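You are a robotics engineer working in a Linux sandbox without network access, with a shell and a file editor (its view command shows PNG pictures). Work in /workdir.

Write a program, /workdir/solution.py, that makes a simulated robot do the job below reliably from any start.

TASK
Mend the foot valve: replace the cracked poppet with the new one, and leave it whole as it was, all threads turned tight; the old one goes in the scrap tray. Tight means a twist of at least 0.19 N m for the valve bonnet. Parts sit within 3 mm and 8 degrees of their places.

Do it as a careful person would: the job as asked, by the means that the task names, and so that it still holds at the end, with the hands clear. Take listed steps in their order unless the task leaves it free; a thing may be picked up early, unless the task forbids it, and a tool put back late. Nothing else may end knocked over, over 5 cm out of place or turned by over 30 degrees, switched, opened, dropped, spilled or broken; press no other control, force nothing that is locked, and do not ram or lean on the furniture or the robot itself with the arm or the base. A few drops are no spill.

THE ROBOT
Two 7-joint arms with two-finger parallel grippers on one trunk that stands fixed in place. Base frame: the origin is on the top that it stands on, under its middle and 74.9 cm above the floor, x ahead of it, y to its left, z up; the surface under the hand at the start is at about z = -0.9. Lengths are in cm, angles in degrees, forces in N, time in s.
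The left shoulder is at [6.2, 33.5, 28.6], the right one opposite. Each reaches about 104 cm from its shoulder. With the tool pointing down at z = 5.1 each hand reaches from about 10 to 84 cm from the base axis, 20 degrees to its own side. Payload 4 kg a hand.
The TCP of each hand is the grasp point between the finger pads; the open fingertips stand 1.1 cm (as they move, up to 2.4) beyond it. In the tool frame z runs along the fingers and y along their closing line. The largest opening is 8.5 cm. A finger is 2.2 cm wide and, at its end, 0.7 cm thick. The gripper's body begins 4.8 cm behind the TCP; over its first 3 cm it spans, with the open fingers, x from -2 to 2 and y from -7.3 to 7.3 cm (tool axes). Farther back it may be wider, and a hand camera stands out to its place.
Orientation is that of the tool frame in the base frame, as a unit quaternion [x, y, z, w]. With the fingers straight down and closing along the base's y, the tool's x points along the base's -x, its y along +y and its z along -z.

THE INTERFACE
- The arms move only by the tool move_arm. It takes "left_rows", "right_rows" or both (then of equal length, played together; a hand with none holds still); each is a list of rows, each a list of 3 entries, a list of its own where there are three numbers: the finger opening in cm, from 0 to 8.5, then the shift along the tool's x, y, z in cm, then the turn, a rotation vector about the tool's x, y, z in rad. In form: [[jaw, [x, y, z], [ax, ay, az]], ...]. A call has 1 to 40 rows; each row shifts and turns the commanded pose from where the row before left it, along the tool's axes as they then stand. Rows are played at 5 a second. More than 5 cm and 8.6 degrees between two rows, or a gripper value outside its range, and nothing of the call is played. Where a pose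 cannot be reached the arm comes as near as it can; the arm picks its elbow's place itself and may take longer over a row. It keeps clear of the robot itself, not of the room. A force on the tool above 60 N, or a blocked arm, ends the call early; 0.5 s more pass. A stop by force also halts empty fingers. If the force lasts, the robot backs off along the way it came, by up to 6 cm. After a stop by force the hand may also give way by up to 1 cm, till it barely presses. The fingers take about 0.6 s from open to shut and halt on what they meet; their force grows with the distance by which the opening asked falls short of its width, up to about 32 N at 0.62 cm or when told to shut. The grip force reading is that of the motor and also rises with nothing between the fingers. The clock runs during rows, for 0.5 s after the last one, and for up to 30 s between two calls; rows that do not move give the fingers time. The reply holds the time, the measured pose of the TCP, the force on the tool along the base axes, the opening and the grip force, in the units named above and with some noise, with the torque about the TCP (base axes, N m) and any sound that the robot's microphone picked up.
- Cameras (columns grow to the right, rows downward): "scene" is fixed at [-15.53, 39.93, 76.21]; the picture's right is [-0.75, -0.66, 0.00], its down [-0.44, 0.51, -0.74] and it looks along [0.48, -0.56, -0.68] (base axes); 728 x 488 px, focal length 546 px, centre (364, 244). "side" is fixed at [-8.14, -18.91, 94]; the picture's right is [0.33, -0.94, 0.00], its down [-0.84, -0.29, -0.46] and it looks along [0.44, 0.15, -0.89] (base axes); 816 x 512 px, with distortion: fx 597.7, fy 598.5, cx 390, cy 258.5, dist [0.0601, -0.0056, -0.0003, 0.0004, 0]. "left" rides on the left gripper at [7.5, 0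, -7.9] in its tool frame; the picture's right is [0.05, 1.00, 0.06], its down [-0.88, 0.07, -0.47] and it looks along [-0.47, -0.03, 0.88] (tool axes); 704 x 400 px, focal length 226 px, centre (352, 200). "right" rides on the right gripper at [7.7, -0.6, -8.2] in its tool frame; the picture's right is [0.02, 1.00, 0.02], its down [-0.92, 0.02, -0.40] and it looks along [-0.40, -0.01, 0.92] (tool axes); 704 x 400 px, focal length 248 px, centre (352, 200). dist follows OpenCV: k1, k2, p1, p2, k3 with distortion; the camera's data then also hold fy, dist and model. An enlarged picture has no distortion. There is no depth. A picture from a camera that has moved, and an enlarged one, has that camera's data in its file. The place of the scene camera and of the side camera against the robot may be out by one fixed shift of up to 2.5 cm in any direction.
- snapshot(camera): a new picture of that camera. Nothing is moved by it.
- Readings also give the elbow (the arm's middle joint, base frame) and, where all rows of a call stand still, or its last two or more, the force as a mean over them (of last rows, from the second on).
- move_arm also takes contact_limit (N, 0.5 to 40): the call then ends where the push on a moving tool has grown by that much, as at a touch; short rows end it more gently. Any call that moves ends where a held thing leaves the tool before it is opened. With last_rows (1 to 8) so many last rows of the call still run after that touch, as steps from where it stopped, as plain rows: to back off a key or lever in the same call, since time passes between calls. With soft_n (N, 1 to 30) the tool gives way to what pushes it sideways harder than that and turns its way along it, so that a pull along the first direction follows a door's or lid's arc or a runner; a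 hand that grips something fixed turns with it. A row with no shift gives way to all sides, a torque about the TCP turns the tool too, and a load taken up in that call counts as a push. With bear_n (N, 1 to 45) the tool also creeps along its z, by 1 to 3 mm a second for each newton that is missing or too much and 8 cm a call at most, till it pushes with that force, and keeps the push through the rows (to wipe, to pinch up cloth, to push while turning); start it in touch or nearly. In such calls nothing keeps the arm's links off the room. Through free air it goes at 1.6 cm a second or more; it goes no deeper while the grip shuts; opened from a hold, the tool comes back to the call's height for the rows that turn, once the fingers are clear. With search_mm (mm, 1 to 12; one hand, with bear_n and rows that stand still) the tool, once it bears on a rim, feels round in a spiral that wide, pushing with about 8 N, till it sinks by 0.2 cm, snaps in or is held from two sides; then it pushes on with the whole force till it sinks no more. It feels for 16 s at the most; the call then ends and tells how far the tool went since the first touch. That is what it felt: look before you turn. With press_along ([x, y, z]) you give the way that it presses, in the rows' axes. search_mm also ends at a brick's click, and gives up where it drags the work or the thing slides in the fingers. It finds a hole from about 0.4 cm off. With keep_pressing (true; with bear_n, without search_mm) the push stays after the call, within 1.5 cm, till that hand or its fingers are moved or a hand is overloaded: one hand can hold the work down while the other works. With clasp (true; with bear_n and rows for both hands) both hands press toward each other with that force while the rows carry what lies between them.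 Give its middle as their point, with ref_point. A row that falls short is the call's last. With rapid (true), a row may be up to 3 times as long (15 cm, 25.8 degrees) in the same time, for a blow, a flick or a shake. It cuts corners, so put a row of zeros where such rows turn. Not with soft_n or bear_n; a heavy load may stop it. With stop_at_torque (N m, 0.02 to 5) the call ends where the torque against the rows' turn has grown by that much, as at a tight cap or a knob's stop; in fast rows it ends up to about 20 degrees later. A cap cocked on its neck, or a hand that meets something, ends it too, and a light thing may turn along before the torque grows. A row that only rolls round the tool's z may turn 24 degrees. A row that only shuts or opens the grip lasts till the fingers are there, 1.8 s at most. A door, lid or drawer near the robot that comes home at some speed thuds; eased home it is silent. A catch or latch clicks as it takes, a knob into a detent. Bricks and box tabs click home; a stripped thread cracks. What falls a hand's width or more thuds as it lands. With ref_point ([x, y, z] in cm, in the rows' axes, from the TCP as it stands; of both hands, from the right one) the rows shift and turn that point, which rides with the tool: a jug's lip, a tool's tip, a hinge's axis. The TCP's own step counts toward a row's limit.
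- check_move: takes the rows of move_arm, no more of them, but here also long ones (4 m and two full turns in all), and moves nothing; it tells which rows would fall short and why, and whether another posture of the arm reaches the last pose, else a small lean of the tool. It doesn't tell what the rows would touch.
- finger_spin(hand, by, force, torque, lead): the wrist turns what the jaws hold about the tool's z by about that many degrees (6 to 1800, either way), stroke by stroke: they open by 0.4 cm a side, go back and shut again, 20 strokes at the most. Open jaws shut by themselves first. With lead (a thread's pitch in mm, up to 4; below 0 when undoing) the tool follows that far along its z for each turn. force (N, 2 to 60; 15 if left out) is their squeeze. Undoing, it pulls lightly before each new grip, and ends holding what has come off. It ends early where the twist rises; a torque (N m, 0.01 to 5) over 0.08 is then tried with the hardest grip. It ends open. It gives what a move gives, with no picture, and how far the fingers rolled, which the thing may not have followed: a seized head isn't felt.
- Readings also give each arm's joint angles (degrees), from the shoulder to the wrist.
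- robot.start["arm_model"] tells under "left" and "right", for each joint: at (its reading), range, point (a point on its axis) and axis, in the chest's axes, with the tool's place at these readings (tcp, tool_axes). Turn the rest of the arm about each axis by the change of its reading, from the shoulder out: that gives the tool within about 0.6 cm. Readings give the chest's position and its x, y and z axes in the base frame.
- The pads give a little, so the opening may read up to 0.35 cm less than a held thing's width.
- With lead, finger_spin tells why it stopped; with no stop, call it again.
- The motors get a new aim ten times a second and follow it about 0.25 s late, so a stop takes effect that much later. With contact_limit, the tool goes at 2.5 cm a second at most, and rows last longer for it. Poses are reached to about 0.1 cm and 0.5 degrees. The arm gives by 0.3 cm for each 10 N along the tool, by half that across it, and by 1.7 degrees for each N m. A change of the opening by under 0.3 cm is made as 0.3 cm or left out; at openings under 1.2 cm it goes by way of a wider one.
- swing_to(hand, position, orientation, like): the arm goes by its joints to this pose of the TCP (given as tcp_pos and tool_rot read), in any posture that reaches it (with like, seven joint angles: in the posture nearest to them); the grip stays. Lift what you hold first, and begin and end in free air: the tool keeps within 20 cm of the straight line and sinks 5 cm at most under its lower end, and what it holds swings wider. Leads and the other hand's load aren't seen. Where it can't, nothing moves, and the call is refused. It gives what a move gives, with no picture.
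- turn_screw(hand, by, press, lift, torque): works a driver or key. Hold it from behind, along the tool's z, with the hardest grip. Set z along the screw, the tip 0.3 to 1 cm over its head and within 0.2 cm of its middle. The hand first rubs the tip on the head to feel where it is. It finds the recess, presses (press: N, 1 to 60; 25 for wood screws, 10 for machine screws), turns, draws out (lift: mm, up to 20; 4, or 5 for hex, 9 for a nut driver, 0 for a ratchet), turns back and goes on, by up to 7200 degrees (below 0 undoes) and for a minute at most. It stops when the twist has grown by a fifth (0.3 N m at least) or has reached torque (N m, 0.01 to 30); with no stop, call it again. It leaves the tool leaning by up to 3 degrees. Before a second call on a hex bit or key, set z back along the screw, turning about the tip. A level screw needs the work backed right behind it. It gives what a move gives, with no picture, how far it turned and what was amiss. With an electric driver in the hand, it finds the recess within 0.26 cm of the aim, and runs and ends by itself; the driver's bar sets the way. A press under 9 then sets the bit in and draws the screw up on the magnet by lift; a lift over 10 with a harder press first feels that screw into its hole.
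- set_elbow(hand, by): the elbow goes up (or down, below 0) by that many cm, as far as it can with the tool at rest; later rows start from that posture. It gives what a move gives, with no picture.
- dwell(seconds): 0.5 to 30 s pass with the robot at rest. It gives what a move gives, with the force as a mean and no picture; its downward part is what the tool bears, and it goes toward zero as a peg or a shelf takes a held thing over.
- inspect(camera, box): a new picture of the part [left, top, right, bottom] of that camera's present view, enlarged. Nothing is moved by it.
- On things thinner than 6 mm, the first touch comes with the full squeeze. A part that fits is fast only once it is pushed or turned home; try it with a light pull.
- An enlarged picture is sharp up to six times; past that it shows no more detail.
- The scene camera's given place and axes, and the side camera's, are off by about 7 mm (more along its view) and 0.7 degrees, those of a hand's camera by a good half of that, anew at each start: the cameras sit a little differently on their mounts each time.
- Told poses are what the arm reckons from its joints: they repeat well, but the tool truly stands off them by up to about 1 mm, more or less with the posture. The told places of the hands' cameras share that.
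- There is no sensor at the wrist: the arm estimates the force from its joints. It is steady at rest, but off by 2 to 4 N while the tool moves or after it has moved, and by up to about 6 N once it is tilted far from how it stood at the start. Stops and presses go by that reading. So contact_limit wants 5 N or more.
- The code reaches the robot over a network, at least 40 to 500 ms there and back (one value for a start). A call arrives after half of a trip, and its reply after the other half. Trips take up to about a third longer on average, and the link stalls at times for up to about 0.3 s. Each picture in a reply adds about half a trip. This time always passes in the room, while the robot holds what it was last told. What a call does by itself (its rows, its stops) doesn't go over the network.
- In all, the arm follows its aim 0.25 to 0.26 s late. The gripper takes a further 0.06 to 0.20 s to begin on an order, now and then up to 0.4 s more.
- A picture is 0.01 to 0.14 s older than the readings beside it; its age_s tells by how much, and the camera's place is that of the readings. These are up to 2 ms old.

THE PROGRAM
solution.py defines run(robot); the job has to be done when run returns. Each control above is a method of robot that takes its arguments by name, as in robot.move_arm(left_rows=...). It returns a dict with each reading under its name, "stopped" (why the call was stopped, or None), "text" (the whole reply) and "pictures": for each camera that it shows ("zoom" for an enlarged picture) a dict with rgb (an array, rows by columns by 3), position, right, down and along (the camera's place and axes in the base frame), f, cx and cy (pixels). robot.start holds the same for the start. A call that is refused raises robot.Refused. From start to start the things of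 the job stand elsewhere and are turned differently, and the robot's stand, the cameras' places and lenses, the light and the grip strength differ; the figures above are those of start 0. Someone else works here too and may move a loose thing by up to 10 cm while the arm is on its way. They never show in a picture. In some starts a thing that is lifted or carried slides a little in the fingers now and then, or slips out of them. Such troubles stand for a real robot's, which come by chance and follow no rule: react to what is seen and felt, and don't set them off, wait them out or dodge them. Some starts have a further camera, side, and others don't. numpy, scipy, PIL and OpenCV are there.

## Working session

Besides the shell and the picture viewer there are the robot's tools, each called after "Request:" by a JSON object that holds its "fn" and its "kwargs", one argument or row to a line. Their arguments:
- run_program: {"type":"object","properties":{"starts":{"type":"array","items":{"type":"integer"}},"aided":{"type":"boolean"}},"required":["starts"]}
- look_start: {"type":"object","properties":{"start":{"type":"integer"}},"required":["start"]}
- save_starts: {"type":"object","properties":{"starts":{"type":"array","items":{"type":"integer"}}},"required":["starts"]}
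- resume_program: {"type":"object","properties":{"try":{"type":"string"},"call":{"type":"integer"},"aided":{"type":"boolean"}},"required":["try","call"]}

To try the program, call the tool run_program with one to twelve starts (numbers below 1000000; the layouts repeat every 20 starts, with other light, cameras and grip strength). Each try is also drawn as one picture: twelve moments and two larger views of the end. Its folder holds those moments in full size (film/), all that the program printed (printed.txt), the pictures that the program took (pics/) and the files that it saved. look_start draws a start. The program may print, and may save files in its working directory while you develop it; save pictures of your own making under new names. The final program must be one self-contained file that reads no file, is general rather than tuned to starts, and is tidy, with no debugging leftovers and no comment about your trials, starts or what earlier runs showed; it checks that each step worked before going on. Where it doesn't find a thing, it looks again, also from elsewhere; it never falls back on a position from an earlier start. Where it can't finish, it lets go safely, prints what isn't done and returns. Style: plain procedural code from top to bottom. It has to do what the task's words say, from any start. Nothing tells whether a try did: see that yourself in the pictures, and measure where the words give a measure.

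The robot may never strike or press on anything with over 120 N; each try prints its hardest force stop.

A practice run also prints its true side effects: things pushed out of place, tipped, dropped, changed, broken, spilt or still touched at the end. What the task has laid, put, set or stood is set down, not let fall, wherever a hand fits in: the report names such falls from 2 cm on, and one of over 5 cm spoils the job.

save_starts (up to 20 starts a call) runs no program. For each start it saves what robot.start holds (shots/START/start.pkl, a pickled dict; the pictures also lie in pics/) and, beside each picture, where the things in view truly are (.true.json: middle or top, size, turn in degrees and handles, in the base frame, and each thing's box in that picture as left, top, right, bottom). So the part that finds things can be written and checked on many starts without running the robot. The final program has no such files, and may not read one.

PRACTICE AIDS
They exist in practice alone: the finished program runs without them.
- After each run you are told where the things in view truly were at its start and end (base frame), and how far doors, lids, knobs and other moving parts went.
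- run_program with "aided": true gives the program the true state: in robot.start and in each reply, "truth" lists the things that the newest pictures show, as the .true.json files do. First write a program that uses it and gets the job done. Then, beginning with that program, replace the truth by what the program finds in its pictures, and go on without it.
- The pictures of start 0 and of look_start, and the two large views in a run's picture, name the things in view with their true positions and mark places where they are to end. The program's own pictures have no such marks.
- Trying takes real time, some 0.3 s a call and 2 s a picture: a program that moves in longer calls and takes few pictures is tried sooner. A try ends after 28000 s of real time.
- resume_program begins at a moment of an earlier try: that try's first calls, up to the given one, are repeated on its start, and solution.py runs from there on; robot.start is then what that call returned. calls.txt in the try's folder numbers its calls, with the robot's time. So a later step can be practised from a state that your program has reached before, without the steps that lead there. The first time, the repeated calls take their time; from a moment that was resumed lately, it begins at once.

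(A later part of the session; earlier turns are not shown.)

```bash
cd /workdir && sed -n 420,860p dev/main.py
```

```text
    cells = BENCH + job.bench * UP
    tone = cv2.GaussianBlur(sample(view.tone, project(view, cells)), (0, 0), 0.6)
    seen = in_sight(view, cells) & in_sight(view, cells + [4, 0, 0]) & ~without_grain(view)
    bare = seen & IN_FRONT
    off = tone - np.median(tone[bare], 0)
    bare &= norm(off) < np.percentile(norm(off)[bare], 60)

    def oddness(values):
        return (values @ np.linalg.pinv(np.cov(values[bare].T)) * values).sum(2)

    for _ in range(8):
        weight = cv2.GaussianBlur(bare.astype(np.float32), (0, 0), 7 / CELL)[..., None] + 1e-6
        off = tone - cv2.GaussianBlur(tone * bare[..., None], (0, 0), 7 / CELL) / weight
        bare = seen & (oddness(off) < 10)
    odd = oddness(np.dstack([off, *np.gradient(tone.mean(2))])) > 19
    bare = seen & ~ndimage.binary_opening(ndimage.binary_closing(odd), np.ones((4, 4)))
    return bare & ndimage.maximum_filter(ndimage.binary_propagation(BENCH[..., 0] < 30, mask=seen & ~odd), 7)


def skyline(views):
    """For each cell of the bench, the height up to which no view shows bare wood behind it."""
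    masks = [bare_bench(view).astype(np.float32) for view in views]
    heights = np.zeros(BENCH.shape[:2])
    blocked = heights == 0
    for z in np.arange(CELL / 2, 30, CELL):
        for view, mask in zip(views, masks):
            eye = view.pos - job.bench * UP
            behind = eye + (BENCH + z * UP - eye) * eye[2] / (eye[2] - z)
            blocked &= sample(mask, (behind - BENCH[0, 0])[..., 1::-1] / CELL) < 0.6
        heights += CELL * blocked
    return heights


def fixed_things(views):
    """The heights of the valve's plate, clamps and body and of the robot's own feet."""
    corners = job.size * np.array([[6.75, 4.75, 0.8], [-6.75, 4.75, 0.8], [-6.75, -4.75, 0.8], [6.75, -4.75, 0.8]])
    sides = np.roll(corners, 1, 0) - corners
    points = np.concatenate([corners + t * sides for t in np.linspace(0.05, 0.95, 15)])
    turn = max((frame(heading) for heading in range(0, 180, 2)), key=lambda turn: sum(
        agreement(view, job.valve + points[None] @ turn.T, np.tile(sides, (15, 1)) @ turn.T, 0.6)[0] for view in views))
    x, y, _ = np.moveaxis(abs((BENCH - job.valve) @ turn) / job.size, 2, 0)
    heights = job.size * np.max([1.2 * (x < 6.75) * (y < 4.75), 2.8 * (x < 4.8) * (y < 2), 5.5 * (np.hypot(x, y) < 3.1)], 0)
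    heights[(abs(BENCH[..., 0]) < 7) & (abs(BENCH[..., 1]) < 2.5) | cells_near(0 * UP, 5)] = 13
    heights[cells_near(0 * UP, 2)] = 30
    for shoulder in job.shoulder.values():
        heights[cells_near(shoulder, 6.5)] = 3
        heights[cells_near(shoulder, 5.6)] = 30
    return heights


def find_tray(views):
    """The cells under the red tray, or None."""
    cells = BENCH + (job.bench + 2.5) * UP
    red = np.full(BENCH.shape[:2], np.nan)
    for view in views:
        redness, seen = sample(view.tone, project(view, cells)) @ REDNESS, in_sight(view, cells)
        red = np.fmin(red, np.where(seen, redness - np.median(redness[seen & IN_FRONT]), np.nan))
    red = np.nan_to_num(red)
    for share in (0.45, 0.3, 0.6):
        labels, _ = ndimage.label(red > share * ndimage.median_filter(red, 5).max())
        for label in np.argsort(-np.bincount(labels.ravel())[1:])[:3] + 1:
            box = cv2.minAreaRect(np.argwhere(labels == label)[:, ::-1].astype(np.float32))
            if abs(CELL * np.sort(box[1]) - [11, 15]).max() < 2.5:
                return cv2.fillConvexPoly(np.zeros(red.shape), cv2.boxPoints(box).round().astype(int), 1) > 0
    return None


def tray_depth():
    """How far inside the tray's rim each cell lies."""
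    return CELL * ndimage.distance_transform_edt(job.tray)


def covered(part, margin=0.):
    """The heights up to which a part at its place covers the cells."""
    heights = np.zeros(BENCH.shape[:2])
    wall, level = job.size * np.array(part.outline).T
    for z in (*level, *np.arange(0, level[-1], 0.8)):
        r, centre = np.interp(z, level, wall), part.place.foot + z * part.place.axis
        top = centre[2] + r * norm(part.place.axis[:2]) - job.bench
        heights = np.maximum(heights, top * cells_near(centre, r + margin))
    return heights


def measure_room(without=None):
    """Note, for each level over each cell, how far off the nearest thing other than this part is."""
    depth = tray_depth()
    heights = np.max([job.clutter, job.fixed, 3.2 * (depth > 0) * (depth < 1.2)]
                     + [covered(part) for part in PARTS if part is not without and part.place], 0)
    if not np.array_equal(heights, job.heights):
        job.heights = heights
        job.room = CELL * (ndimage.distance_transform_edt(np.arange(0, 38, CELL) >= heights[..., None]) - 0.5)


def room_at(points):
    over = points[..., 2] - job.bench
    level = np.clip(np.round(over / CELL), 0, job.room.shape[2] - 1).astype(int)
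    return np.minimum(job.room[(*cell_of(points), level)], over)


# ---------------------------------------------------------------- choosing poses

def crowding(tcp, turn, width, load=()):
    """How hard pressed for room a hand is in these poses: 1 for each of its parts that just touches something."""
    finger = [(0, width / 2 + 0.1, 1.1, 1.1), (0, width / 2 + 0.5, 3, 1.3), (0, 0.3 * width + 2.8, 5.7, 1.6), (0, 0.13 * width + 4.4, 8, 2)]
    body = [(0, 0, 12.5, 4.8), (0, 0, 19, 5.4), (0, 0, 26, 5.4), (0, 0, 33, 6)]
    camera = [(8, -4, 12.3, 3.2), (8, 0, 12.3, 3.2), (8, 4, 12.3, 3.2), (6, 0, 16, 3.4)]
    line_of_sight = [(2.3, 0, 4.3, 0.5), (3.4, 0, 6.5, 0.5), (4.6, 0, 8.6, 0.5)]
    balls = np.array(finger + [(x, -y, z, r) for x, y, z, r in finger] + body + camera + line_of_sight)
    balls = np.vstack([balls - [0, 0, fingertip(width), 0], *load])
    centres = tcp[..., None, :] + balls[:, :3] @ np.swapaxes(turn, -1, -2)
    return np.exp(1.5 * (balls[:, 3] - room_at(centres))).sum(-1)


def stretch(hand, wrist):
    """How near the arm is to being folded up or, once it has risen, stretched out: 10 at the limit."""
    arm = wrist - job.shoulder[hand]
    risen = np.hypot(norm(arm[..., :2]), arm[..., 2] + 12)
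    return np.exp((27.5 - norm(arm)) / 1.3) + np.exp(np.minimum(risen - 69, 30) / 1.3)


def at_foot_of(hand, point):
    return norm((point - job.shoulder[hand])[..., :2]) < 19


def strain(hand, tcp, turn, width):
    """What speaks against these poses: little room, the arm's limits, and mishaps in ones like them."""
    wrist = tcp + 31 * turn[..., 2]
    roll = wrap(heading_of(turn) - bearing(wrist - job.shoulder[hand]))
    cost = crowding(tcp, turn, width) + stretch(hand, wrist) + (roll / 115) ** 4
    for place, way in job.failed[hand]:
        cost += 7 * np.exp(-(norm((tcp - place)[..., :2]) / 4) ** 2 - 2 * ((turn - way) ** 2).sum((-1, -2)))
    return cost


def fuss(hand, heading):
    """What speaks against a change of hands or of heading."""
    return abs(wrap(heading - heading_of(pose(hand)[1]))) / 100 + 2.5 * (job.stance[hand] != 'working')


def strain_holding(hold, tcp, turn):
    """The strain of a pose with this hold; on the bonnet, that of a whole stroke."""
    swept = (-STROKE / 2, 0, STROKE / 2) if hold.part is BONNET and hold.true else (0,)
    return np.max([strain(hold.hand, tcp, frame(angle) @ turn, hold.width + GAP) for angle in swept], 0)


def free_spots(hands, size):
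    """The best spots on the bench for a thing of this radius, and what speaks against each."""
    spots, room = (BENCH + job.bench * UP)[::3, ::3].reshape(-1, 3), job.room[::3, ::3, 0].ravel()
    cost = 15 * np.exp((size - room) / 1.3) + 0.07 * norm(spots - job.valve) + ((spots[:, 0] - 24) / 12) ** 4
    cost += sum(np.minimum(stretch(hand, spots + 34 * UP), limit) for hand, limit in zip(hands, (50, 3)))
    cost += 2 * at_foot_of(other(hands[0]), spots) + sum(2 * (norm((spots - tcp)[:, :2]) < 5) for tcp, _ in job.failed[hands[0]])
    best = np.argsort(cost)[:80]
    return spots[best], cost[best]


def targets(part, hand, goal):
    """Spots to set a part on and what speaks against each; the bench serves as a stop on the way."""
    if goal == 'bench':
        return free_spots([hand], radius(part))
    spots, cost = free_spots([hand, other(hand)], radius(part))
    if goal == 'valve':
        return np.vstack([spots, seated(part).foot]), np.append(cost + 25, 0)
    depth = tray_depth()[::2, ::2]
    inside = BENCH[::2, ::2][depth > 3.2] + (job.bench + 0.4) * UP
    return np.vstack([spots, inside]), np.append(cost + 25, 0.5 * norm(inside - inside.mean(0)))


def best_put(hold, spots, price):
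    """The best way to set down what is held: upright, else tipped so far that it topples, else as it lay."""
    puts = []
    price = price + 1e3 * (norm((spots - job.valve)[:, :2]) < 1) * (not hold.true)
    for lean, detour in [(0, 0), (hold.lean, 9)] + [(70, 4), (-70, 4)] * (abs(hold.lean) > 135):
        if abs(wrap(lean + hold.slant)) <= 65.5 and (lean or not detour):
            place, turn = resting(hold.part, spots[:, None], frame(HEADINGS, lean)[..., 2]), frame(HEADINGS, lean + hold.slant)
            tcp = place.foot - turn @ hold.foot
            cost = detour + price[:, None] + strain_holding(hold, tcp, turn) + abs(wrap(HEADINGS - hold.heading)) / 80
            if lean:  # there has to be room to take it from the side next
                side = hold_on(hold.part, resting(hold.part, 0 * UP, frame(0, lean)[:, 2]), hold.hand, 180 * (lean > 0), -55)
                cost += strain_holding(side, spots[:, None] + frame(HEADINGS) @ side.tcp, frame(HEADINGS) @ side.turn)
            i, j = np.unravel_index(cost.argmin(), cost.shape)
            puts.append(Record(cost=cost[i, j], tcp=tcp[i, j], turn=turn[j], place=Record(foot=place.foot[i, j], axis=place.axis[j])))
    return min(puts, key=lambda put: put.cost)


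def hold_on(part, place, hand, heading, hand_lean, offset=0.):
    """How a hand takes a part across its axis, with the middle of its pads offset along the heading.

    slant: the hand's lean against that axis; foot: the part's foot in the hand's frame; true: the hold
    is exact enough to fit the part into the valve.
    """
    lean = float(np.degrees(np.arctan2(place.axis @ frame(heading)[:, 0], place.axis[2])))
    turn, slant = frame(heading, hand_lean), wrap(hand_lean - lean)
    across = np.sin(np.radians(slant))
    if abs(lean) < 135:
        width = job.size * part.width
        tips = place.foot + frame(heading, lean) @ [offset - 0.6 * across ** 3, 0, job.size * part.grip + 1.1 * abs(across)]
    else:
        width = 2 * radius(part)
        tips = place.foot + job.size * (max(part.outline)[1] - 0.2) * place.axis - 0.9 * turn[:, 2]
    floor = place.foot[2] - underside(part, place.axis)
    tcp = tips + fingertip(width) * turn[:, 2] + max(0, floor + 0.18 + 1.1 * abs(turn[2, 0]) - tips[2]) * UP
    return Record(part=part, place=place, hand=hand, heading=heading, hand_lean=hand_lean, offset=offset, lean=lean,
                  slant=slant, width=width, tcp=tcp, turn=turn, foot=(place.foot - tcp) @ turn,
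                  true=lean == 0 and offset == 0 and (slant == 0 or part is not BONNET))


def holds_on(part, hand):
    """All the ways in which this hand could take the part."""
    places, lean = [part.place], lean_of(part.place.axis)
    if part in (SPRING, SPACER) and lean > 45:  # the same from both ends
        places.append(Record(foot=part.place.foot + height(part) * part.place.axis, axis=-part.place.axis))
    headings = wrap(bearing(part.place.axis) + np.array([0, 180])) if 0 < lean < 180 else HEADINGS
    leans = range(-65, 66, 5) if lean else [0] if part is BONNET and where(part) == 'valve' else range(-30, 31, 15)
    offsets = [0] if lean or job.room[cell_of(part.place.foot)][0] > 2.5 or where(part) == 'valve' else [0, -0.6, 0.6]
    holds = [hold_on(part, place, hand, *way) for place in places for way in lattice(headings, leans, offsets).reshape(-1, 3)]
    return [hold for hold in holds if abs(hold.slant) < 110 or lean > 135]


def best_hold(part, goal):
    """The hold that serves best for taking the part and setting it down again."""
    measure_room(part)
    options = []
    for hand in SIDES:
        spots = targets(part, hand, goal)
        for hold in holds_on(part, hand):
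            taking = strain_holding(hold, hold.tcp, hold.turn)
            if taking < 30:
                askew = abs(hold.hand_lean) / (4 if hold.lean == 0 else 60) + abs(hold.offset)
                options.append((taking + askew + fuss(hand, hold.heading) + best_put(hold, *spots).cost, hold))
    if not options:
        raise Stuck(f'no hand can get at the {part.name}')
    return min(options, key=lambda option: option[0])[1]


# ---------------------------------------------------------------- moving the hands

def other(hand):
    return 'left' if hand == 'right' else 'right'


def pose(hand):
    return np.array(job.reply[hand + '_tcp_pos']), Rot.from_quat(job.reply[hand + '_tool_rot']).as_matrix() @ FLIP


def opening(hand):
    return job.reply[hand + '_opening']


def steps_through(hand, poses, step, swing):
    """Steps that lead straight from pose to pose; the wrist rolls the way that keeps it off its stops."""
    steps = [pose(hand)]
    for end in poses:
        places, turns = map(np.array, zip(steps[-1], end))
        outward = bearing(places - job.shoulder[hand])
        headings = outward + wrap(heading_of(turns) - outward)
        leans = Rot.from_matrix(frame(-headings) @ turns).as_rotvec(degrees=True)
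        a, b = np.column_stack([places, headings, leans])
        for way in np.linspace(a, b, 2 + int(max(norm((b - a)[:3]) / step, norm((b - a)[3:]) / swing)))[1:]:
            steps.append((way[:3], frame(way[3]) @ Rot.from_rotvec(way[4:], degrees=True).as_matrix()))
    return steps


def rows_through(hand, poses, step, swing):
    steps = [(tcp, turn @ FLIP) for tcp, turn in steps_through(hand, poses, step, swing)]
    return [[job.jaw[hand], ((there - here) @ now).tolist(), Rot.from_matrix(now.T @ then).as_rotvec().tolist()]
            for (here, now), (there, then) in zip(steps, steps[1:])]


def can_go(hand, poses):
    rows = rows_through(hand, poses, 15, 40)
    try:
        return 'every row is in reach' in job.robot.check_move(**{hand + '_rows': rows})['text']
    except job.robot.Refused:
        return False


def play(hand, rows, **limits):
    """Play the rows; True if a touch ended them."""
    for first in range(0, len(rows), 40):
        job.reply = job.robot.move_arm(**{hand + '_rows': rows[first:first + 40]}, **limits)
        stopped = job.reply['stopped']
        if job.hold and not is_held(job.hold):
            raise lose(job.hold.part, pose(job.hold.hand)[0], 'has slipped out of the fingers')
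        if stopped and 'as much as was asked' in stopped:
            return True
        if stopped:
            raise Mishap(stopped)
    return False


def failure(hand, tcp, turn, why):
    """Note a pose as one to avoid, and give the mishap to raise."""
    job.failed[hand].append((tcp, turn))
    return Mishap(f'the {hand} hand {why}')


def go(hand, *poses, step=3.5, swing=8.):
    play(hand, rows_through(hand, poses, step, swing))
    if norm(pose(hand)[0] - poses[-1][0]) > 1:
        raise failure(hand, *poses[-1], 'fell short')


def settle(hand, tcp, turn):
    """Go to a pose close by, as exactly as the arm can."""
    for _ in range(3):
        if norm(pose(hand)[0] - tcp) > 0.07 or abs(pose(hand)[1] - turn).max() > 0.009:
            go(hand, (tcp, turn), step=0.5)


def feel(hand, tcp, turn, step, force=6):
    """Go toward a pose till something is in the way, and tell how far short the hand stays.

    The force is only an estimate, so a touch counts once it comes again at the same place.
    """
    short = np.inf
    while play(hand, rows_through(hand, [(tcp, turn)], step, 4), contact_limit=force):
        before, short, step = short, norm(pose(hand)[0] - tcp), min(step, 0.2)
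        if before - short < 0.15:
            break
    return norm(pose(hand)[0] - tcp)


def set_jaws(hand, width):
    job.jaw[hand] = float(np.clip(width, 0, 8.5))
    play(hand, [[job.jaw[hand], [0, 0, 0], [0, 0, 0]]])


def swing(hand, tcp, turn, posture):
    """Bring an arm into a posture; where the robot refuses, the arm stays as it is."""
    try:
        job.reply = job.robot.swing_to(hand=hand, position=[float(v) for v in tcp], like=[float(v) for v in posture],
                                       orientation=Rot.from_matrix(turn @ FLIP).as_quat().tolist())
    except job.robot.Refused as refusal:
        print('Keeping the posture:', refusal)


def lift_elbow(hand):
    """Keep the arm's links high over the things on the bench."""
    try:
        if job.reply[hand + '_elbow'][2] < 45:
            job.reply = job.robot.set_elbow(hand=hand, by=15)
    except job.robot.Refused as refusal:
        print('Keeping the elbow:', refusal)


def home(hand):
    return np.array([38., 30 * SIDES[hand], 42])


def is_contorted(hand):
    joints = job.reply[hand + '_joint angles']
    return joints[5] < 0 or abs(joints[2]) > 110


def straighten(hand):
    """Bring an arm home in its usual posture; a wrist that has turned over is righted while held out straight."""
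    joints, heading = job.reply[hand + '_joint angles'], -65 * SIDES[hand]
    if joints[5] < 0 and not job.hold:
        held_out = job.shoulder[hand] + frame(heading) @ [61, 0, 36], frame(heading, -75)
        play(hand, rows_through(hand, [held_out], 3.5, 8))
        swing(hand, *held_out, [65, 5, 0, 80, joints[4], -20, joints[6]])
        swing(hand, *held_out, [65, 5, 0, 80, 0, 20, 0])
        play(hand, rows_through(hand, [(home(hand), frame(0))], 3.5, 8))
    swing(hand, home(hand), frame(0), [5, 5, 0, 80, 0, 95, -5])


def clear_level():
    """The height of the TCP at which the fingers and their load, even if it slides, pass over the open valve."""
    return job.bench + 10.7 * job.size + 2.4 + max(height(job.hold.part) if job.hold else 0, 1.5)


def travel(hand, tcp, turn):
    """Rise, go across as low as there is room, straight or round the robot's posts, and feel the way down."""
    measure_room()
    here, now = pose(hand)
    over = at_least(tcp, clear_level())
    load = [[*job.hold.foot, radius(job.hold.part)]] if job.hold else []
    ways = []
    for level in clear_level() + np.array([0, 2, 4, 7, 12, 20]):
        for detour in ([], [(at_least((here + tcp) / 2 * [0, 1, 1] + [32, 0, 0], level), frame(0))]):
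            way = [(at_least(here, level), now), *detour, (at_least(tcp, level), turn)]
            steps = [step for step in steps_through(hand, way, 1.5, 10) if step[0][2] > level - 0.1]
            press = crowding(*map(np.array, zip(*steps)), max(job.jaw[hand], opening(hand)), load)
            if press.max() < max(press[0], press[-1]) + 3:
                ways.append((3 * press.max() + 0.08 * level + 0.6 * len(detour), way + [(over, turn)]))
    way = next((way for _, way in sorted(ways, key=lambda way: way[0]) if can_go(hand, way + [(tcp, turn)])), None)
    if way is None:
        job.cramped = True
        raise failure(hand, tcp, turn, 'finds no way')
    go(hand, *way, step=2.5 if job.hold else 3.5)
    lift_elbow(hand)
    if over[2] > tcp[2] and feel(hand, tcp, turn, 0.5, 9) > 0.5 or 'leant on' in job.reply['text']:
        raise failure(hand, tcp, turn, 'met something on its way down')


def make_way(hand, tcp):
    """Take the other arm out of this one's way; it leans away from work close to its foot."""
    idle = other(hand)
    side, base = SIDES[idle], job.shoulder[idle] * FLAT
    if job.stance[idle] == 'working':
        travel(idle, np.array([30., 48 * side, 40]), frame(0))
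        job.stance[idle] = 'parked'
    if job.stance[hand] == 'leaning':
        straighten(hand)
    job.stance[hand] = 'working'
    inward = np.clip(-side * bearing(tcp - base), 0, 90)
    if at_foot_of(idle, tcp) and (job.stance[idle] == 'parked' or abs(inward - job.inward) > 15):
        if job.stance[idle] == 'leaning':
            travel(hand, home(hand), frame(0))
        swing(idle, base + frame(side * (113 - inward)) @ [28, 0, 35.6], frame(side * (68 - inward)), [inward, -30, 70, 100, 30, 100, 0])
        job.stance[idle], job.inward = 'leaning', inward


def start_afresh(hand):
    make_way(hand, home(hand))
    travel(hand, home(hand), frame(0))
    straighten(hand)


def stand_at(hand, station):
    if norm(pose(hand)[0] - station) > 1:
        make_way(hand, station)
        job.jaw[hand] = 8.5
        travel(hand, station, frame(0))


def stations_near(point):
    """The places to look from, each with its hand; those that look down on the point come first."""
    stations = [(hand, np.array(station) * [1., side, 1]) for hand, side in SIDES.items() for station in STATIONS]
    return sorted(stations, key=lambda station: norm((station[1] - point)[:2] - [6, 0]))


# ---------------------------------------------------------------- finding a part

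def close_views(part, place):
    """Two views of a part from different sides, from as close as there is room."""
    measure_room()
    headings, leans, backs = lattice(HEADINGS, range(-30, 31, 15), [0, 6, 12, 20]).reshape(-1, 3).T
    turns = frame(headings, leans)
    tcps = middle(part, place) * FLAT + (top(part, place) + 3) * UP + (fingertip(6) + backs[:, None]) * turns[..., 2]
    price = 2 * crowding(tcps, turns, 6) + abs(leans) / 15 + 0.3 * backs
```

```bash
cd /workdir && sed -n 860,1300p dev/main.py
```

```text
    price = 2 * crowding(tcps, turns, 6) + abs(leans) / 15 + 0.3 * backs
    costs = {hand: price + strain(hand, tcps, turns, 6) + fuss(hand, headings) for hand in SIDES}
    hand = min(SIDES, key=lambda hand: costs[hand].min())
    first = costs[hand].argmin()
    second = np.argmin(costs[hand] + np.maximum(0, 85 - abs(wrap(headings - headings[first]))) / 15)
    if costs[hand][first] > 15:
        raise Mishap(f'no hand gets near enough to look at the {part.name}')
    views = []
    for choice in (first, second):
        make_way(hand, tcps[first])
        job.jaw[hand] = 6.
        travel(hand, tcps[choice], turns[choice])
        views.append(look_at(hand, part, place, 1.5))
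    return views


def floor_under(point):
    """The spot of the bench, the plate or the tray under a point."""
    cell = cell_of(point)
    return point * FLAT + (job.bench + 0.4 * job.tray[cell] + 0.8 * (job.fixed[cell] > 0)) * UP


def sightings(part):
    """Places where the part seems to be: piece by piece of the bench, from one station after another."""
    if norm((part.last_seen - job.valve)[:2]) < 10 and not (BONNET.place and where(BONNET) == 'valve'):
        if part in (GUIDE, SPRING, SPACER):  # it may hang on the tip of the poppet's stem
            yield Record(foot=seated(NEW).foot + (height(NEW) - 1) * UP, axis=UP)
        yield seated(part)
    ruled_out = [middle(each, each.place) for each in PARTS if each.place and where(each) != 'valve']
    tiles = part.last_seen * FLAT + lattice(np.arange(-54, 55, 18), np.arange(-90, 91, 30), [job.bench]).reshape(-1, 3)
    tiles = sorted((tile for tile in tiles if -12 < tile[0] < 60 and abs(tile[1]) < 66), key=lambda tile: norm(tile - part.last_seen))
    for hand, station in stations_near(part.last_seen):
        waiting = [tile for tile in tiles if norm((station - tile)[:2] - [8, 0]) < 37]
        while waiting:
            tile = waiting.pop(0)
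            stand_at(hand, station)
            spots = tile + lattice([-6, 0, 6], [-12, -6, 0, 6, 12], [0]).reshape(-1, 3)
            guesses = [resting(part, floor_under(spot), axis) for spot in spots[spots[:, 0] > -6]
                       for axis in axes_at(part.rests + PROPPED * (not part.bore))]
            guesses = [guess for guess in search([look(hand, tile, 13)], part, guesses, 3, 0.25)
                       if guess.score > 0.5 * part.least and job.clutter[cell_of(middle(part, guess))] < 25]
            for guess in apart(part, guesses, ruled_out):
                stand_at(hand, station)
                view = look_at(hand, part, guess, 1)
                place = best_fit([view], part, guess)
                if is_it([view], part, place):
                    yield place
                    if norm(pose(hand)[0] - station) > 1:  # it may have been moved while the hand came closer
                        waiting.insert(0, floor_under(middle(part, place)))
                    ruled_out.append(middle(part, guess))


def confirm(part, guess):
    """The part's place, if close views show it near the guess; None if they don't or can't be had."""
    for _ in range(3):
        try:
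            views = close_views(part, guess)
        except Mishap:
            back_off()
        else:
            place = best_fit(views, part, guess)
            return place if is_it(views, part, place) else None
    return None


def hunt(part):
    """Find a part that isn't where it was, and how it lies."""
    for guess in sightings(part):
        place = confirm(part, guess)
        if place:
            centre, lean = middle(part, place), lean_of(place.axis)
            lean = next((rest for rest in (0, *part.rests) if abs(rest - lean) < max(8, 45 / max(height(part), 2 * radius(part)))), lean)
            axis = frame(bearing(place.axis), lean)[:, 2].round(9)
            part.place = Record(foot=centre - height(part) / 2 * axis, axis=axis)
            if norm(resting(part, floor_under(centre), axis).foot - part.place.foot) < 0.35:
                part.place = resting(part, floor_under(centre), axis)
            return
    raise Stuck(f"the {part.name} can't be found")


# ---------------------------------------------------------------- handling the parts

def lose(part, point, how="isn't where it was"):
    """Note a part as one to look for from this point outward, and give the mishap to raise."""
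    part.place, part.last_seen, job.hold = None, point, None
    return Mishap(f'the {part.name} {how}')


def is_held(hold):
    return -0.4 < opening(hold.hand) - hold.width < 0.2


def look_again(hand, part, place):
    """Check from close by that a part is at this place, and note where exactly."""
    part.place = locate(hand, part, place, 1.2)
    if not part.place:
        raise lose(part, middle(part, place))
    if part in (OLD, NEW, SPACER) and where(part) == 'valve':
        job.valve[:2] = (job.valve[:2] + 2 * part.place.foot[:2]) / 3


def just_over(hold, place, tcp):
    """Where the TCP is when the fingertips have risen clear of the part."""
    return tcp * FLAT + (max(top(hold.part, place) + 0.9, place.foot[2] + 3) + 2.5) * UP


def reach_for(part, goal):
    """Put the open fingers round a part, after a last look at it, and give the hold."""
    hold = best_hold(part, goal)
    hand = hold.hand
    if is_contorted(hand):
        start_afresh(hand)
    make_way(hand, hold.tcp)
    job.jaw[hand] = float(hold.width + GAP)
    travel(hand, just_over(hold, hold.place, hold.tcp), hold.turn)
    look_again(hand, part, hold.place)
    heading = hold.heading + wrap(bearing(part.place.axis) - bearing(hold.place.axis)) * (0 < abs(hold.lean) < 180)
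    hold = hold_on(part, part.place, hand, heading, hold.hand_lean, hold.offset)
    settle(hand, just_over(hold, hold.place, hold.tcp), hold.turn)
    short = feel(hand, hold.tcp, hold.turn, 0.35, 7)
    if short > (0.35 if where(part) == 'valve' else min(1, 0.45 * (top(part, part.place) - job.bench))):
        lose(part, middle(part, part.place))
        raise failure(hand, hold.tcp, hold.turn, f"can't get round the {part.name}")
    if short > 0.35:  # a finger rests on something beside it
        hold.tcp, hold.true = pose(hand)[0] + 0.15 * UP, False
        go(hand, (hold.tcp, hold.turn))
    return hold


def unscrew(hold):
    """Turn the bonnet stroke by stroke, until it follows a light pull."""
    hand, tcp = hold.hand, hold.tcp
    first, last = frame(hold.heading - STROKE / 2), frame(hold.heading + STROKE / 2)
    for _ in range(24):
        go(hand, (tcp, first))
        set_jaws(hand, 0)
        tcp = tcp + PITCH * STROKE / 360 * UP
        go(hand, (tcp, last))
        play(hand, rows_through(hand, [(tcp + 0.9 * UP, pose(hand)[1])], 0.15, 4), contact_limit=12)
        if pose(hand)[0][2] > tcp[2] + 0.75:
            return
        set_jaws(hand, hold.width + 1)
    raise Stuck("the bonnet doesn't come off")


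def pick_up(part, goal):
    hold = reach_for(part, goal)
    hand = hold.hand
    if part is BONNET and where(part) == 'valve':
        unscrew(hold)
    else:
        set_jaws(hand, 0)
        tcp, turn = pose(hand)
        hold.foot = (hold.place.foot - tcp) @ turn * [1, 0, 1]
    if not is_held(hold):
        lose(part, middle(part, part.place))
        raise failure(hand, hold.tcp, hold.turn, f"gets no grip on the {part.name}")
    job.hold, part.place = hold, None
    tcp, turn = hold.tcp * FLAT + pose(hand)[0] * UP, frame(heading_of(pose(hand)[1]), hold.hand_lean)
    if feel(hand, tcp + 3 * UP, turn, 0.5, 14) > 0.5:
        feel(hand, tcp, turn, 0.3)
        lose(part, tcp)
        raise failure(hand, tcp, turn, f"can't lift the {part.name}")
    go(hand, (at_least(tcp + 3 * UP, clear_level()), turn), step=1.5)


def lower(hold, put):
    """Lower what is held till it bears; True if it has then got to its place."""
    hand, part = hold.hand, hold.part
    fitting = in_valve(part, put.place)
    slack = 1.15 if (part is BONNET if fitting else not hold.true) else 0.35  # the bonnet comes to rest on its thread
    for nudge in [(0, 0), (1, 0), (-1, 0), (0, 1), (0, -1), (1, 1), (-1, -1), (1, -1), (-1, 1)][:9 if fitting else 1]:
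        tcp = put.tcp + 0.2 * frame(heading_of(put.turn))[:, :2] @ nudge
        settle(hand, tcp * FLAT + pose(hand)[0] * UP, put.turn)
        early = feel(hand, tcp - UP, put.turn, 0.15) - 1
        if early < slack:
            return early > -0.8
        if early < slack + height(part) - job.size * part.grip:  # it may have slid down in the fingers
            foot = put.place.foot + tcp - put.tcp
            guesses = [Record(foot=foot + up * UP, axis=put.place.axis) for up in np.arange(0, early + 0.3, 0.06)]
            if search([look_at(hand, part, guesses[0], 1)], part, guesses, 0, 0.08)[0].foot[2] < foot[2] + slack:
                return True
        go(hand, (pose(hand)[0] + 0.6 * UP, put.turn))
    return False


def put_down(goal):
    hold = job.hold
    hand, part = hold.hand, hold.part
    measure_room()
    put = best_put(hold, *targets(part, hand, goal))
    make_way(hand, put.tcp)
    travel(hand, put.tcp * FLAT + (clear_level() if part.bore and in_valve(part, put.place) else put.tcp[2] + 3.5) * UP, put.turn)
    if not lower(hold, put):
        hold.true = False
        raise failure(hand, put.tcp, put.turn, f"can't set the {part.name} down there")
    job.hold, part.place = None, Record(foot=put.place.foot + (pose(hand)[0] - put.tcp) * FLAT, axis=put.place.axis)
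    if part is BONNET and where(part) == 'valve':
        part.place.foot += 0.65 * UP
    set_jaws(hand, hold.width + GAP)
    go(hand, (just_over(hold, part.place, pose(hand)[0]), put.turn), step=1)
    look_again(hand, part, part.place)


def back_off():
    """After a mishap: let go of what isn't properly held, rise, and take a better posture if need be."""
    hand = min(SIDES, key=lambda hand: (job.stance[hand] != 'working', pose(hand)[0][2]))
    if not job.hold and job.jaw[hand] == 0:
        set_jaws(hand, max(opening(hand), 2.5) + GAP)
    tcp, turn = pose(hand)
    if tcp[2] < clear_level() - 0.5:
        homeward = Rot.from_rotvec(0.07 * job.cramped * frame(bearing(home(hand) - tcp))[:, 1]).as_matrix()
        feel(hand, at_least(tcp, clear_level()), homeward @ turn, 0.5, 20)
    if job.cramped:
        start_afresh(hand)
        job.cramped = False


def keep_at(step, *details):
    """Take a step again and again, backing off after each mishap, until it reports that it is done."""
    mishaps, shaken = 0, False
    for _ in range(40):
        try:
            if shaken:
                back_off()
            shaken = False
            if step(*details):
                return
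        except (Mishap, job.robot.Refused) as mishap:
            print('Trying again:', mishap)
            mishaps, shaken = mishaps + 1, True
            if mishaps > 12:
                break
    raise Stuck('too many tries have failed')


def bring(part, goal):
    """One step toward having the part in the valve, in the tray or on the bench; True once it is there."""
    if job.hold:
        put_down(goal)
    elif not part.place:
        hunt(part)
    elif where(part) != goal:
        pick_up(part, goal)
    return part.place and where(part) == goal


def tighten():
    """Turn the bonnet until the twist stops it twice running; True if it then sits as low as it did at first."""
    keep_at(bring, BONNET, 'valve')
    hold = reach_for(BONNET, 'valve')
    hand, stops = hold.hand, 0
    tcp = job.valve + (job.size * (BONNET.seat + BONNET.grip) + 0.4 + fingertip(hold.width)) * UP
    for _ in range(24):
        go(hand, (tcp, frame(hold.heading + STROKE / 2)))
        job.reply = job.robot.finger_spin(hand=hand, by=STROKE, force=30, torque=TWIST, lead=10 * PITCH)
        stops = stops + 1 if 'rose to the torque' in job.reply['text'] else 0
        set_jaws(hand, hold.width + GAP)
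        if stops == 2:
            break
    go(hand, (tcp, hold.turn), (just_over(hold, BONNET.place, tcp), hold.turn), step=1)
    BONNET.place = refine(close_views(BONNET, seated(BONNET)), BONNET, seated(BONNET), 0.5)
    if stops == 2 and BONNET.place.foot[2] < seated(BONNET).foot[2] + 0.3:
        return True
    keep_at(bring, BONNET, 'bench')
    return False


# ---------------------------------------------------------------- the job

def take_stock(robot):
    start, level = robot.start, np.zeros(BENCH.shape[:2])
    vars(job).update(
        robot=robot, reply=start, hold=None, cramped=False, size=1., bench=-0.5, valve=0 * UP, whole_view={}, heights=None,
        clutter=level, fixed=level, tray=level > 0, jaw=dict.fromkeys(SIDES, 8.5), stance=dict.fromkeys(SIDES, 'working'),
        mount_error=dict.fromkeys(SIDES, 0 * UP), failed={hand: [] for hand in SIDES},
        shoulder={hand: FLAT * start['arm_model'][hand]['point'][0] + UP * start['arm_model'][hand]['point'][1]
                  + start['chest position'] for hand in SIDES})
    for part in PARTS:
        part.place, part.pieces = None, edge_pieces(part)


def ready_arms():
    """Bring both arms, high over the bench, into a posture in which the wrists can roll either way."""
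    for hand in SIDES:
        tcp, turn = pose(hand)
        play(hand, rows_through(hand, [(tcp * FLAT + 42 * UP, turn)], 3.5, 8))
    for hand in sorted(SIDES, key=lambda hand: -SIDES[hand] * pose(hand)[0][1]):
        tcp, turn = pose(hand)
        play(hand, rows_through(hand, [(np.array([min(tcp[0], 40), tcp[1], 42]), turn)], 3.5, 8))
        straighten(hand)
    return True


def check_camera(hand):
    """Measure how the hand's camera sits, against another background if the pads don't stand out."""
    job.whole_view[hand] = look(hand)
    fits = []
    for station in STATIONS:
        stand_at(hand, np.array(station) * [1., SIDES[hand], 1])
        views = []
        for width in (5, 1.5):
            set_jaws(hand, width)
            tcp, turn = pose(hand)
            views.append(look(hand, tcp + turn @ [1.1, 0, -0.3], 2.4))
        set_jaws(hand, 8.5)
        fits.append(mount_error(views))
        if fits[-1][1] > 0.8:
            break
    job.mount_error[hand] = max(fits, key=lambda fit: fit[1])[0]
    job.whole_view[hand] = look(hand)
    return True


def overviews(stations):
    views = []
    for hand, station in stations:
        stand_at(hand, station)
        views.append(look(hand))
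    return views


def map_bench(views, stations):
    """Look over the bench from some more stations; True if the views then show the valve and the tray."""
    views += overviews([(hand, np.array(station) * [1., side, 1]) for hand, side in SIDES.items() for station in stations])
    spots = lattice(np.arange(2, 51, 6), np.arange(-42, 43, 6), job.bench + np.array([-0.6, 0.6])).reshape(-1, 3)
    bonnet = search(views, BONNET, [Record(foot=spot + BONNET.seat * UP, axis=UP) for spot in spots], 3, 0.5)[0]
    tray = find_tray(views)
    if tray is None or bonnet.score < 0.2:
        return False
    job.valve, job.tray, BONNET.place = bonnet.foot * FLAT + job.bench * UP, tray, bonnet
    job.fixed = fixed_things(views)
    gap = CELL * ndimage.distance_transform_edt((job.fixed == 0) & ~tray)
    hidden = gap < np.interp(BENCH[..., 0], [6, 10, 18], [30, 6, 3])  # by the things that are known
    job.clutter = np.minimum(skyline(views), np.where(hidden, 0.5, 30))
    job.clutter[:, [0, -1]] = 20  # for what may stand beyond the map
    return True


def touch_bench():
    """Find the bench's height with the fingertips."""
    measure_room()
    hand = min(SIDES, key=lambda hand: stretch(hand, job.valve + 42 * UP))
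    spot = free_spots([hand], 4)[0][0]
    turn = frame(HEADINGS[np.argmin(strain(hand, spot + 2.6 * UP, frame(HEADINGS), 2) + fuss(hand, HEADINGS))])
    make_way(hand, spot)
    job.jaw[hand] = 2.
    travel(hand, spot + 4.5 * UP, turn)
    if not 0.3 < feel(hand, spot, turn, 0.15) < 4.1:
        raise failure(hand, spot, turn, "doesn't find the bench")
    job.bench = job.valve[2] = pose(hand)[0][2] - fingertip(opening(hand))
    return True


def measure_valve():
    """Find the valve's axis and size from close by, and from them the places of the parts inside."""
    views, fits = close_views(BONNET, seated(BONNET)), []
    for job.size in np.arange(0.9, 1.1, 0.005):
        fits.append((refine(views, BONNET, search(views, BONNET, [seated(BONNET)], 1.5, 0.1)[0], 0), job.size))
    bonnet, job.size = max(fits, key=lambda fit: fit[0].score)
    job.valve[:2] = bonnet.foot[:2]
    for part in (BONNET, GUIDE, SPRING, SPACER, OLD):
        part.place = seated(part)
    return bonnet.score > 0.85 * BONNET.least


def find_new_poppet():
    NEW.last_seen = job.valve
    hunt(NEW)
    job.clutter = np.where(covered(NEW, 1) > 0, 0, job.clutter)
    return True


def survey():
    for hand in SIDES:
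        keep_at(check_camera, hand)
    views = []
    if not (map_bench(views, STATIONS[:2]) or map_bench(views, STATIONS[2:])):
        raise Stuck("the valve or the scrap tray can't be found")
    for step in (touch_bench, measure_valve, find_new_poppet):
        keep_at(step)


def check_scrap():
    """Look at the tray afresh, as someone may have moved it; True if the cracked poppet is in it."""
    stations = stations_near(BENCH[job.tray].mean(0))
    tray = find_tray(overviews([station for station in stations if station[0] == stations[0][0]][1::-1]))
    job.tray = job.tray if tray is None else tray
    if OLD.place:
        look_again(stations[0][0], OLD, OLD.place)
    if OLD.place and where(OLD) == 'tray':
        return True
    keep_at(bring, OLD, 'tray')
    return False


def hands_clear():
    """Set down what is still held and take both hands up out of the way."""
    if job.hold:
        put_down('bench')
    for hand in SIDES:
        if job.stance[hand] == 'working':
            back_off()
            stand_at(hand, home(hand))
    return True


def run(robot):
    take_stock(robot)
    steps = [('get the arms ready', keep_at, ready_arms), ('find the things', survey)]
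    steps += [(f'take off the {part.name}', keep_at, bring, part, 'bench') for part in (BONNET, GUIDE, SPRING, SPACER)]
    steps += [('scrap the cracked poppet', keep_at, bring, OLD, 'tray')]
    steps += [(f'fit the {part.name}', keep_at, bring, part, 'valve') for part in (NEW, SPACER, SPRING, GUIDE, BONNET)]
    steps += [('tighten the bonnet', keep_at, tighten), ('check the scrap tray', keep_at, check_scrap)]
    try:
        while steps:
            steps[0][1](*steps[0][2:])
            del steps[0]
        print('The valve is mended.')
    except (Stuck, Mishap, robot.Refused) as trouble:
        print(f'Stopping: {trouble}. Not done:', ', '.join(step[0] for step in steps))
    try:
        keep_at(hands_clear)
    except Stuck:
        print("Not done: the hands couldn't be taken clear.")
```

```bash
cd /workdir && cat dev/ed.py && cat dev/off.py && cat /tmp/sp.py; cat dev/t.sh dev/k.sh; ls runs | tail -14
```

```text
# usage: exec this, then rep(a,b) ..., save()
src=open('/workdir/dev/main.py').read()
def rep(a,b):
    global src
    assert src.count(a)==1,(a,src.count(a))
    src=src.replace(a,b)
def func(name,text):
    "replace a whole top-level function"
    global src
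    i=src.index('\ndef '+name+'(')+1; j=src.find('\n\n\n',i); j=len(src)-1 if j<0 else j
    src=src[:i]+text.strip('\n')+src[j:] if text.strip() else src[:i]+src[j+3:]
def save(): open('/workdir/dev/main.py','w').write(src)
import sys,os,glob,pickle,time
sys.path.insert(0,'/workdir/dev')
from mont import mont
import calall
exec(open('/workdir/dev/main.py').read())
for _p in PARTS: _p.pieces=edge_pieces(_p); _p.place=None
job.shoulder={'left':np.array([6,33,28.58]),'right':np.array([6,-33,28.58])}
def mk(rgb,**k):
    return Record(rgb=rgb,tone=cv2.GaussianBlur(np.log(rgb.astype(np.float32)+25),(0,0),0.8),fields={},**k)
def raw(f):
    v=calall.load(f)
    return mk(v.rgb,pos=v.pos,axes=v.axes,f=v.f,centre=v.centre,tcp=v.tcp,turn=v.tool@FLIP,opening=v.opening,truth=v.truth,file=f,cam=v.hand)
CAL2=pickle.load(open('dev/cal2.pkl','rb')) if os.path.exists('dev/cal2.pkl') else {}
def cal2(d,h):
    if (d,h) not in CAL2:
        CAL2[d,h]=mount_error([raw(f'{d}/v{i:03d}_pads.pkl') for i in dict(left=(2,3),right=(6,7))[h]]); pickle.dump(CAL2,open('dev/cal2.pkl','wb'))
    return CAL2[d,h]
def old(f):
    v=raw(f); v.pos=v.pos+cal2(os.path.dirname(f),v.cam)[0]@v.axes; return v
def new(f):
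    d=pickle.load(open(f,'rb')); rgb=cv2.imdecode(d.pop('png'),1); return mk(rgb,file=f,**d)
NAMES={'bonnet':'valve bonnet','stem guide':'stem guide','spring':'valve spring','spacer':'spring spacer','new poppet':'new poppet','cracked poppet':'cracked poppet'}
def tr(v,name):
    for x in v.truth:
        if x['name']==NAMES.get(name,name) and 'centre' in x: return x
_T={}
def setup(d):
    if d not in _T:
        T={}
        for f in sorted(glob.glob(d+'/v0*_over.pkl')+glob.glob(d+'/v0*_neck.pkl')):
            for x in pickle.load(open(f,'rb'))['truth']:
                if 'centre' in x: T[x['name']]=x
        _T[d]=T
    T=_T[d]; b=T['valve bonnet']; z0=T['leaflet']['foot_top_z'][0]
    job.size=(b['foot_top_z'][1]-z0+b['size'][2])/(14.36+9.7); job.bench=z0; job.valve=np.r_[b['centre'][:2],z0]
    return T
def draw(v,part,pl,scale=1,col=(0,255,0),im=None):
    if im is None: im=cv2.resize(v.rgb,None,fx=scale,fy=scale,interpolation=cv2.INTER_CUBIC)
    P=part_edges(v,part,pl,160)[0]
    for u in (project(v,P)+.5)*scale-.5:
        cv2.circle(im,(int(u[0]*16),int(u[1]*16)),16,col,-1,cv2.LINE_AA,4)
    return im
def mapimg(h,top=12):
    return cv2.resize(cv2.applyColorMap(np.clip(h/top*255,0,255).astype(np.uint8)[::-1,::-1].copy(),cv2.COLORMAP_TURBO)[...,::-1],None,fx=2,fy=2,interpolation=cv2.INTER_NEAREST)
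RUNS=[d for d in sorted(glob.glob('runs/00[89]_*')+glob.glob('runs/012_*')) if not d.endswith('start10')]
np.set_printoptions(precision=2,suppress=True,linewidth=200)
def loadjob(d):
    q=Rot.from_matrix(frame(0)@FLIP).as_quat()
    vars(job).update(pickle.load(open(d+'/job.pkl','rb')))
    vars(job).update(reply={h+k:v for h in SIDES for k,v in (('_tcp_pos',[30,0,30]),('_tool_rot',q))},hold=None,heights=None,stance=dict.fromkeys(SIDES,'working'),failed={h:[] for h in SIDES})
def plan(p,g,n=5):
    for i in range(n):
        if where(p)==g and lean_of(p.place.axis)<1: break
        h=best_hold(p,g); s=strain_holding(h,h.tcp,h.turn); p.place=None; measure_room(); put=best_put(h,*targets(p,h.hand,g)); p.place=put.place
        job.stance={h.hand:'working',other(h.hand):'parked'}; job.reply[h.hand+'_tool_rot']=Rot.from_matrix(put.turn@FLIP).as_quat()
        print(f"  {p.name}:{h.hand} h{h.heading:.0f} l{h.hand_lean} s{h.slant:.0f} tcp{h.tcp} ({s:.1f}) > h{heading_of(put.turn):.0f} ({put.cost:.1f}) {put.place.foot} {put.place.axis}")
exec(open('/workdir/dev/off.py').read())
from cases import cases
C=[c for c in cases('runs/01[5-7]_*')+cases('runs/02[4-6]_*') if c['kind']=='2v' and c['part']=='spring' and c['score']>0.36]
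print(len(C))
ims=[];seen=[]
for c in C:
    key=(c['run'],tuple(np.round(c['foot']/2)))
    if key in seen: continue
    seen.append(key)
    V=[new(f) for f in c['files']]; vars(job).update(V[0].state)
    pl=Record(foot=c['foot'],axis=c['axis']/norm(c['axis']))
    S=np.array([[agreement(v,part_edges(v,SPRING,pl,300)[0][None],part_edges(v,SPRING,pl,300)[1],st)[0] for st in (.07,.2,.4,.6)] for v in V])
    print(len(ims),c['run'][5:],int(c['t']),c['foot'],'%.0f'%lean_of(pl.axis),c['score'],S[:,0],S.mean(0)[1:],c['err'] and round(c['err'],1))
    row=[]
    for v in V:
        u=project(v,middle(SPRING,pl)); s=2.6*v.f/norm(middle(SPRING,pl)-v.pos)
        M=np.array([[75/s,0,75-u[0]*75/s],[0,75/s,75-u[1]*75/s]])
        row.append(cv2.warpAffine(cv2.GaussianBlur(v.rgb,(0,0),.6),M,(150,150)))
    im=np.hstack(row); cv2.putText(im,'%d %.2f'%(len(ims),c['score']),(2,14),0,.5,(0,255,0),1); ims.append(im)
while len(ims)%6: ims.append(ims[0]*0)
cv2.imwrite('/tmp/a.png',np.vstack([np.hstack(ims[i:i+6]) for i in range(0,len(ims),6)])[...,::-1])
#!/bin/bash
# t.sh run t0 t1 [width]
awk -v a=$2 -v b=$3 '$1>=a && $1<=b' /workdir/runs/$1/log.txt | sed -E 's/(left|right) joints allow a turn about the tool.s z of: \[[^]]*\]//g; s/ +/ /g' | cut -c1-${4:-190}
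#!/bin/bash
# key lines: k.sh run t0 t1
/workdir/dev/t.sh $1 $2 $3 900 | grep -E "PRINT|best_hold|view, view\] [a-z]|locate|refine|> lower" | sed -E 's/ cpu [0-9.]+//; s/= best_fit \[view, view\] ([a-z ]+) \{[^}]*\}/2v/; s/= locate [a-z]+ [a-z ]+ \{[^}]*\} 1.20 -> (\{[^}]*\})?/loc/; s/hold\([^)]*\) \{cost/{cost/; s/foot=//g; s/axis=//g; s/= best_hold//; s/Trying again: //; s/ moved.*//' | grep -v -e " loc *$" -e close_views -e is_it -e locNone | cut -c1-${4:-170}
025_start329
025_start330
026_start230
026_start231
026_start232
026_start233
026_start234
026_start235
026_start236
026_start237
026_start238
026_start239
026_start242
026_start249
```

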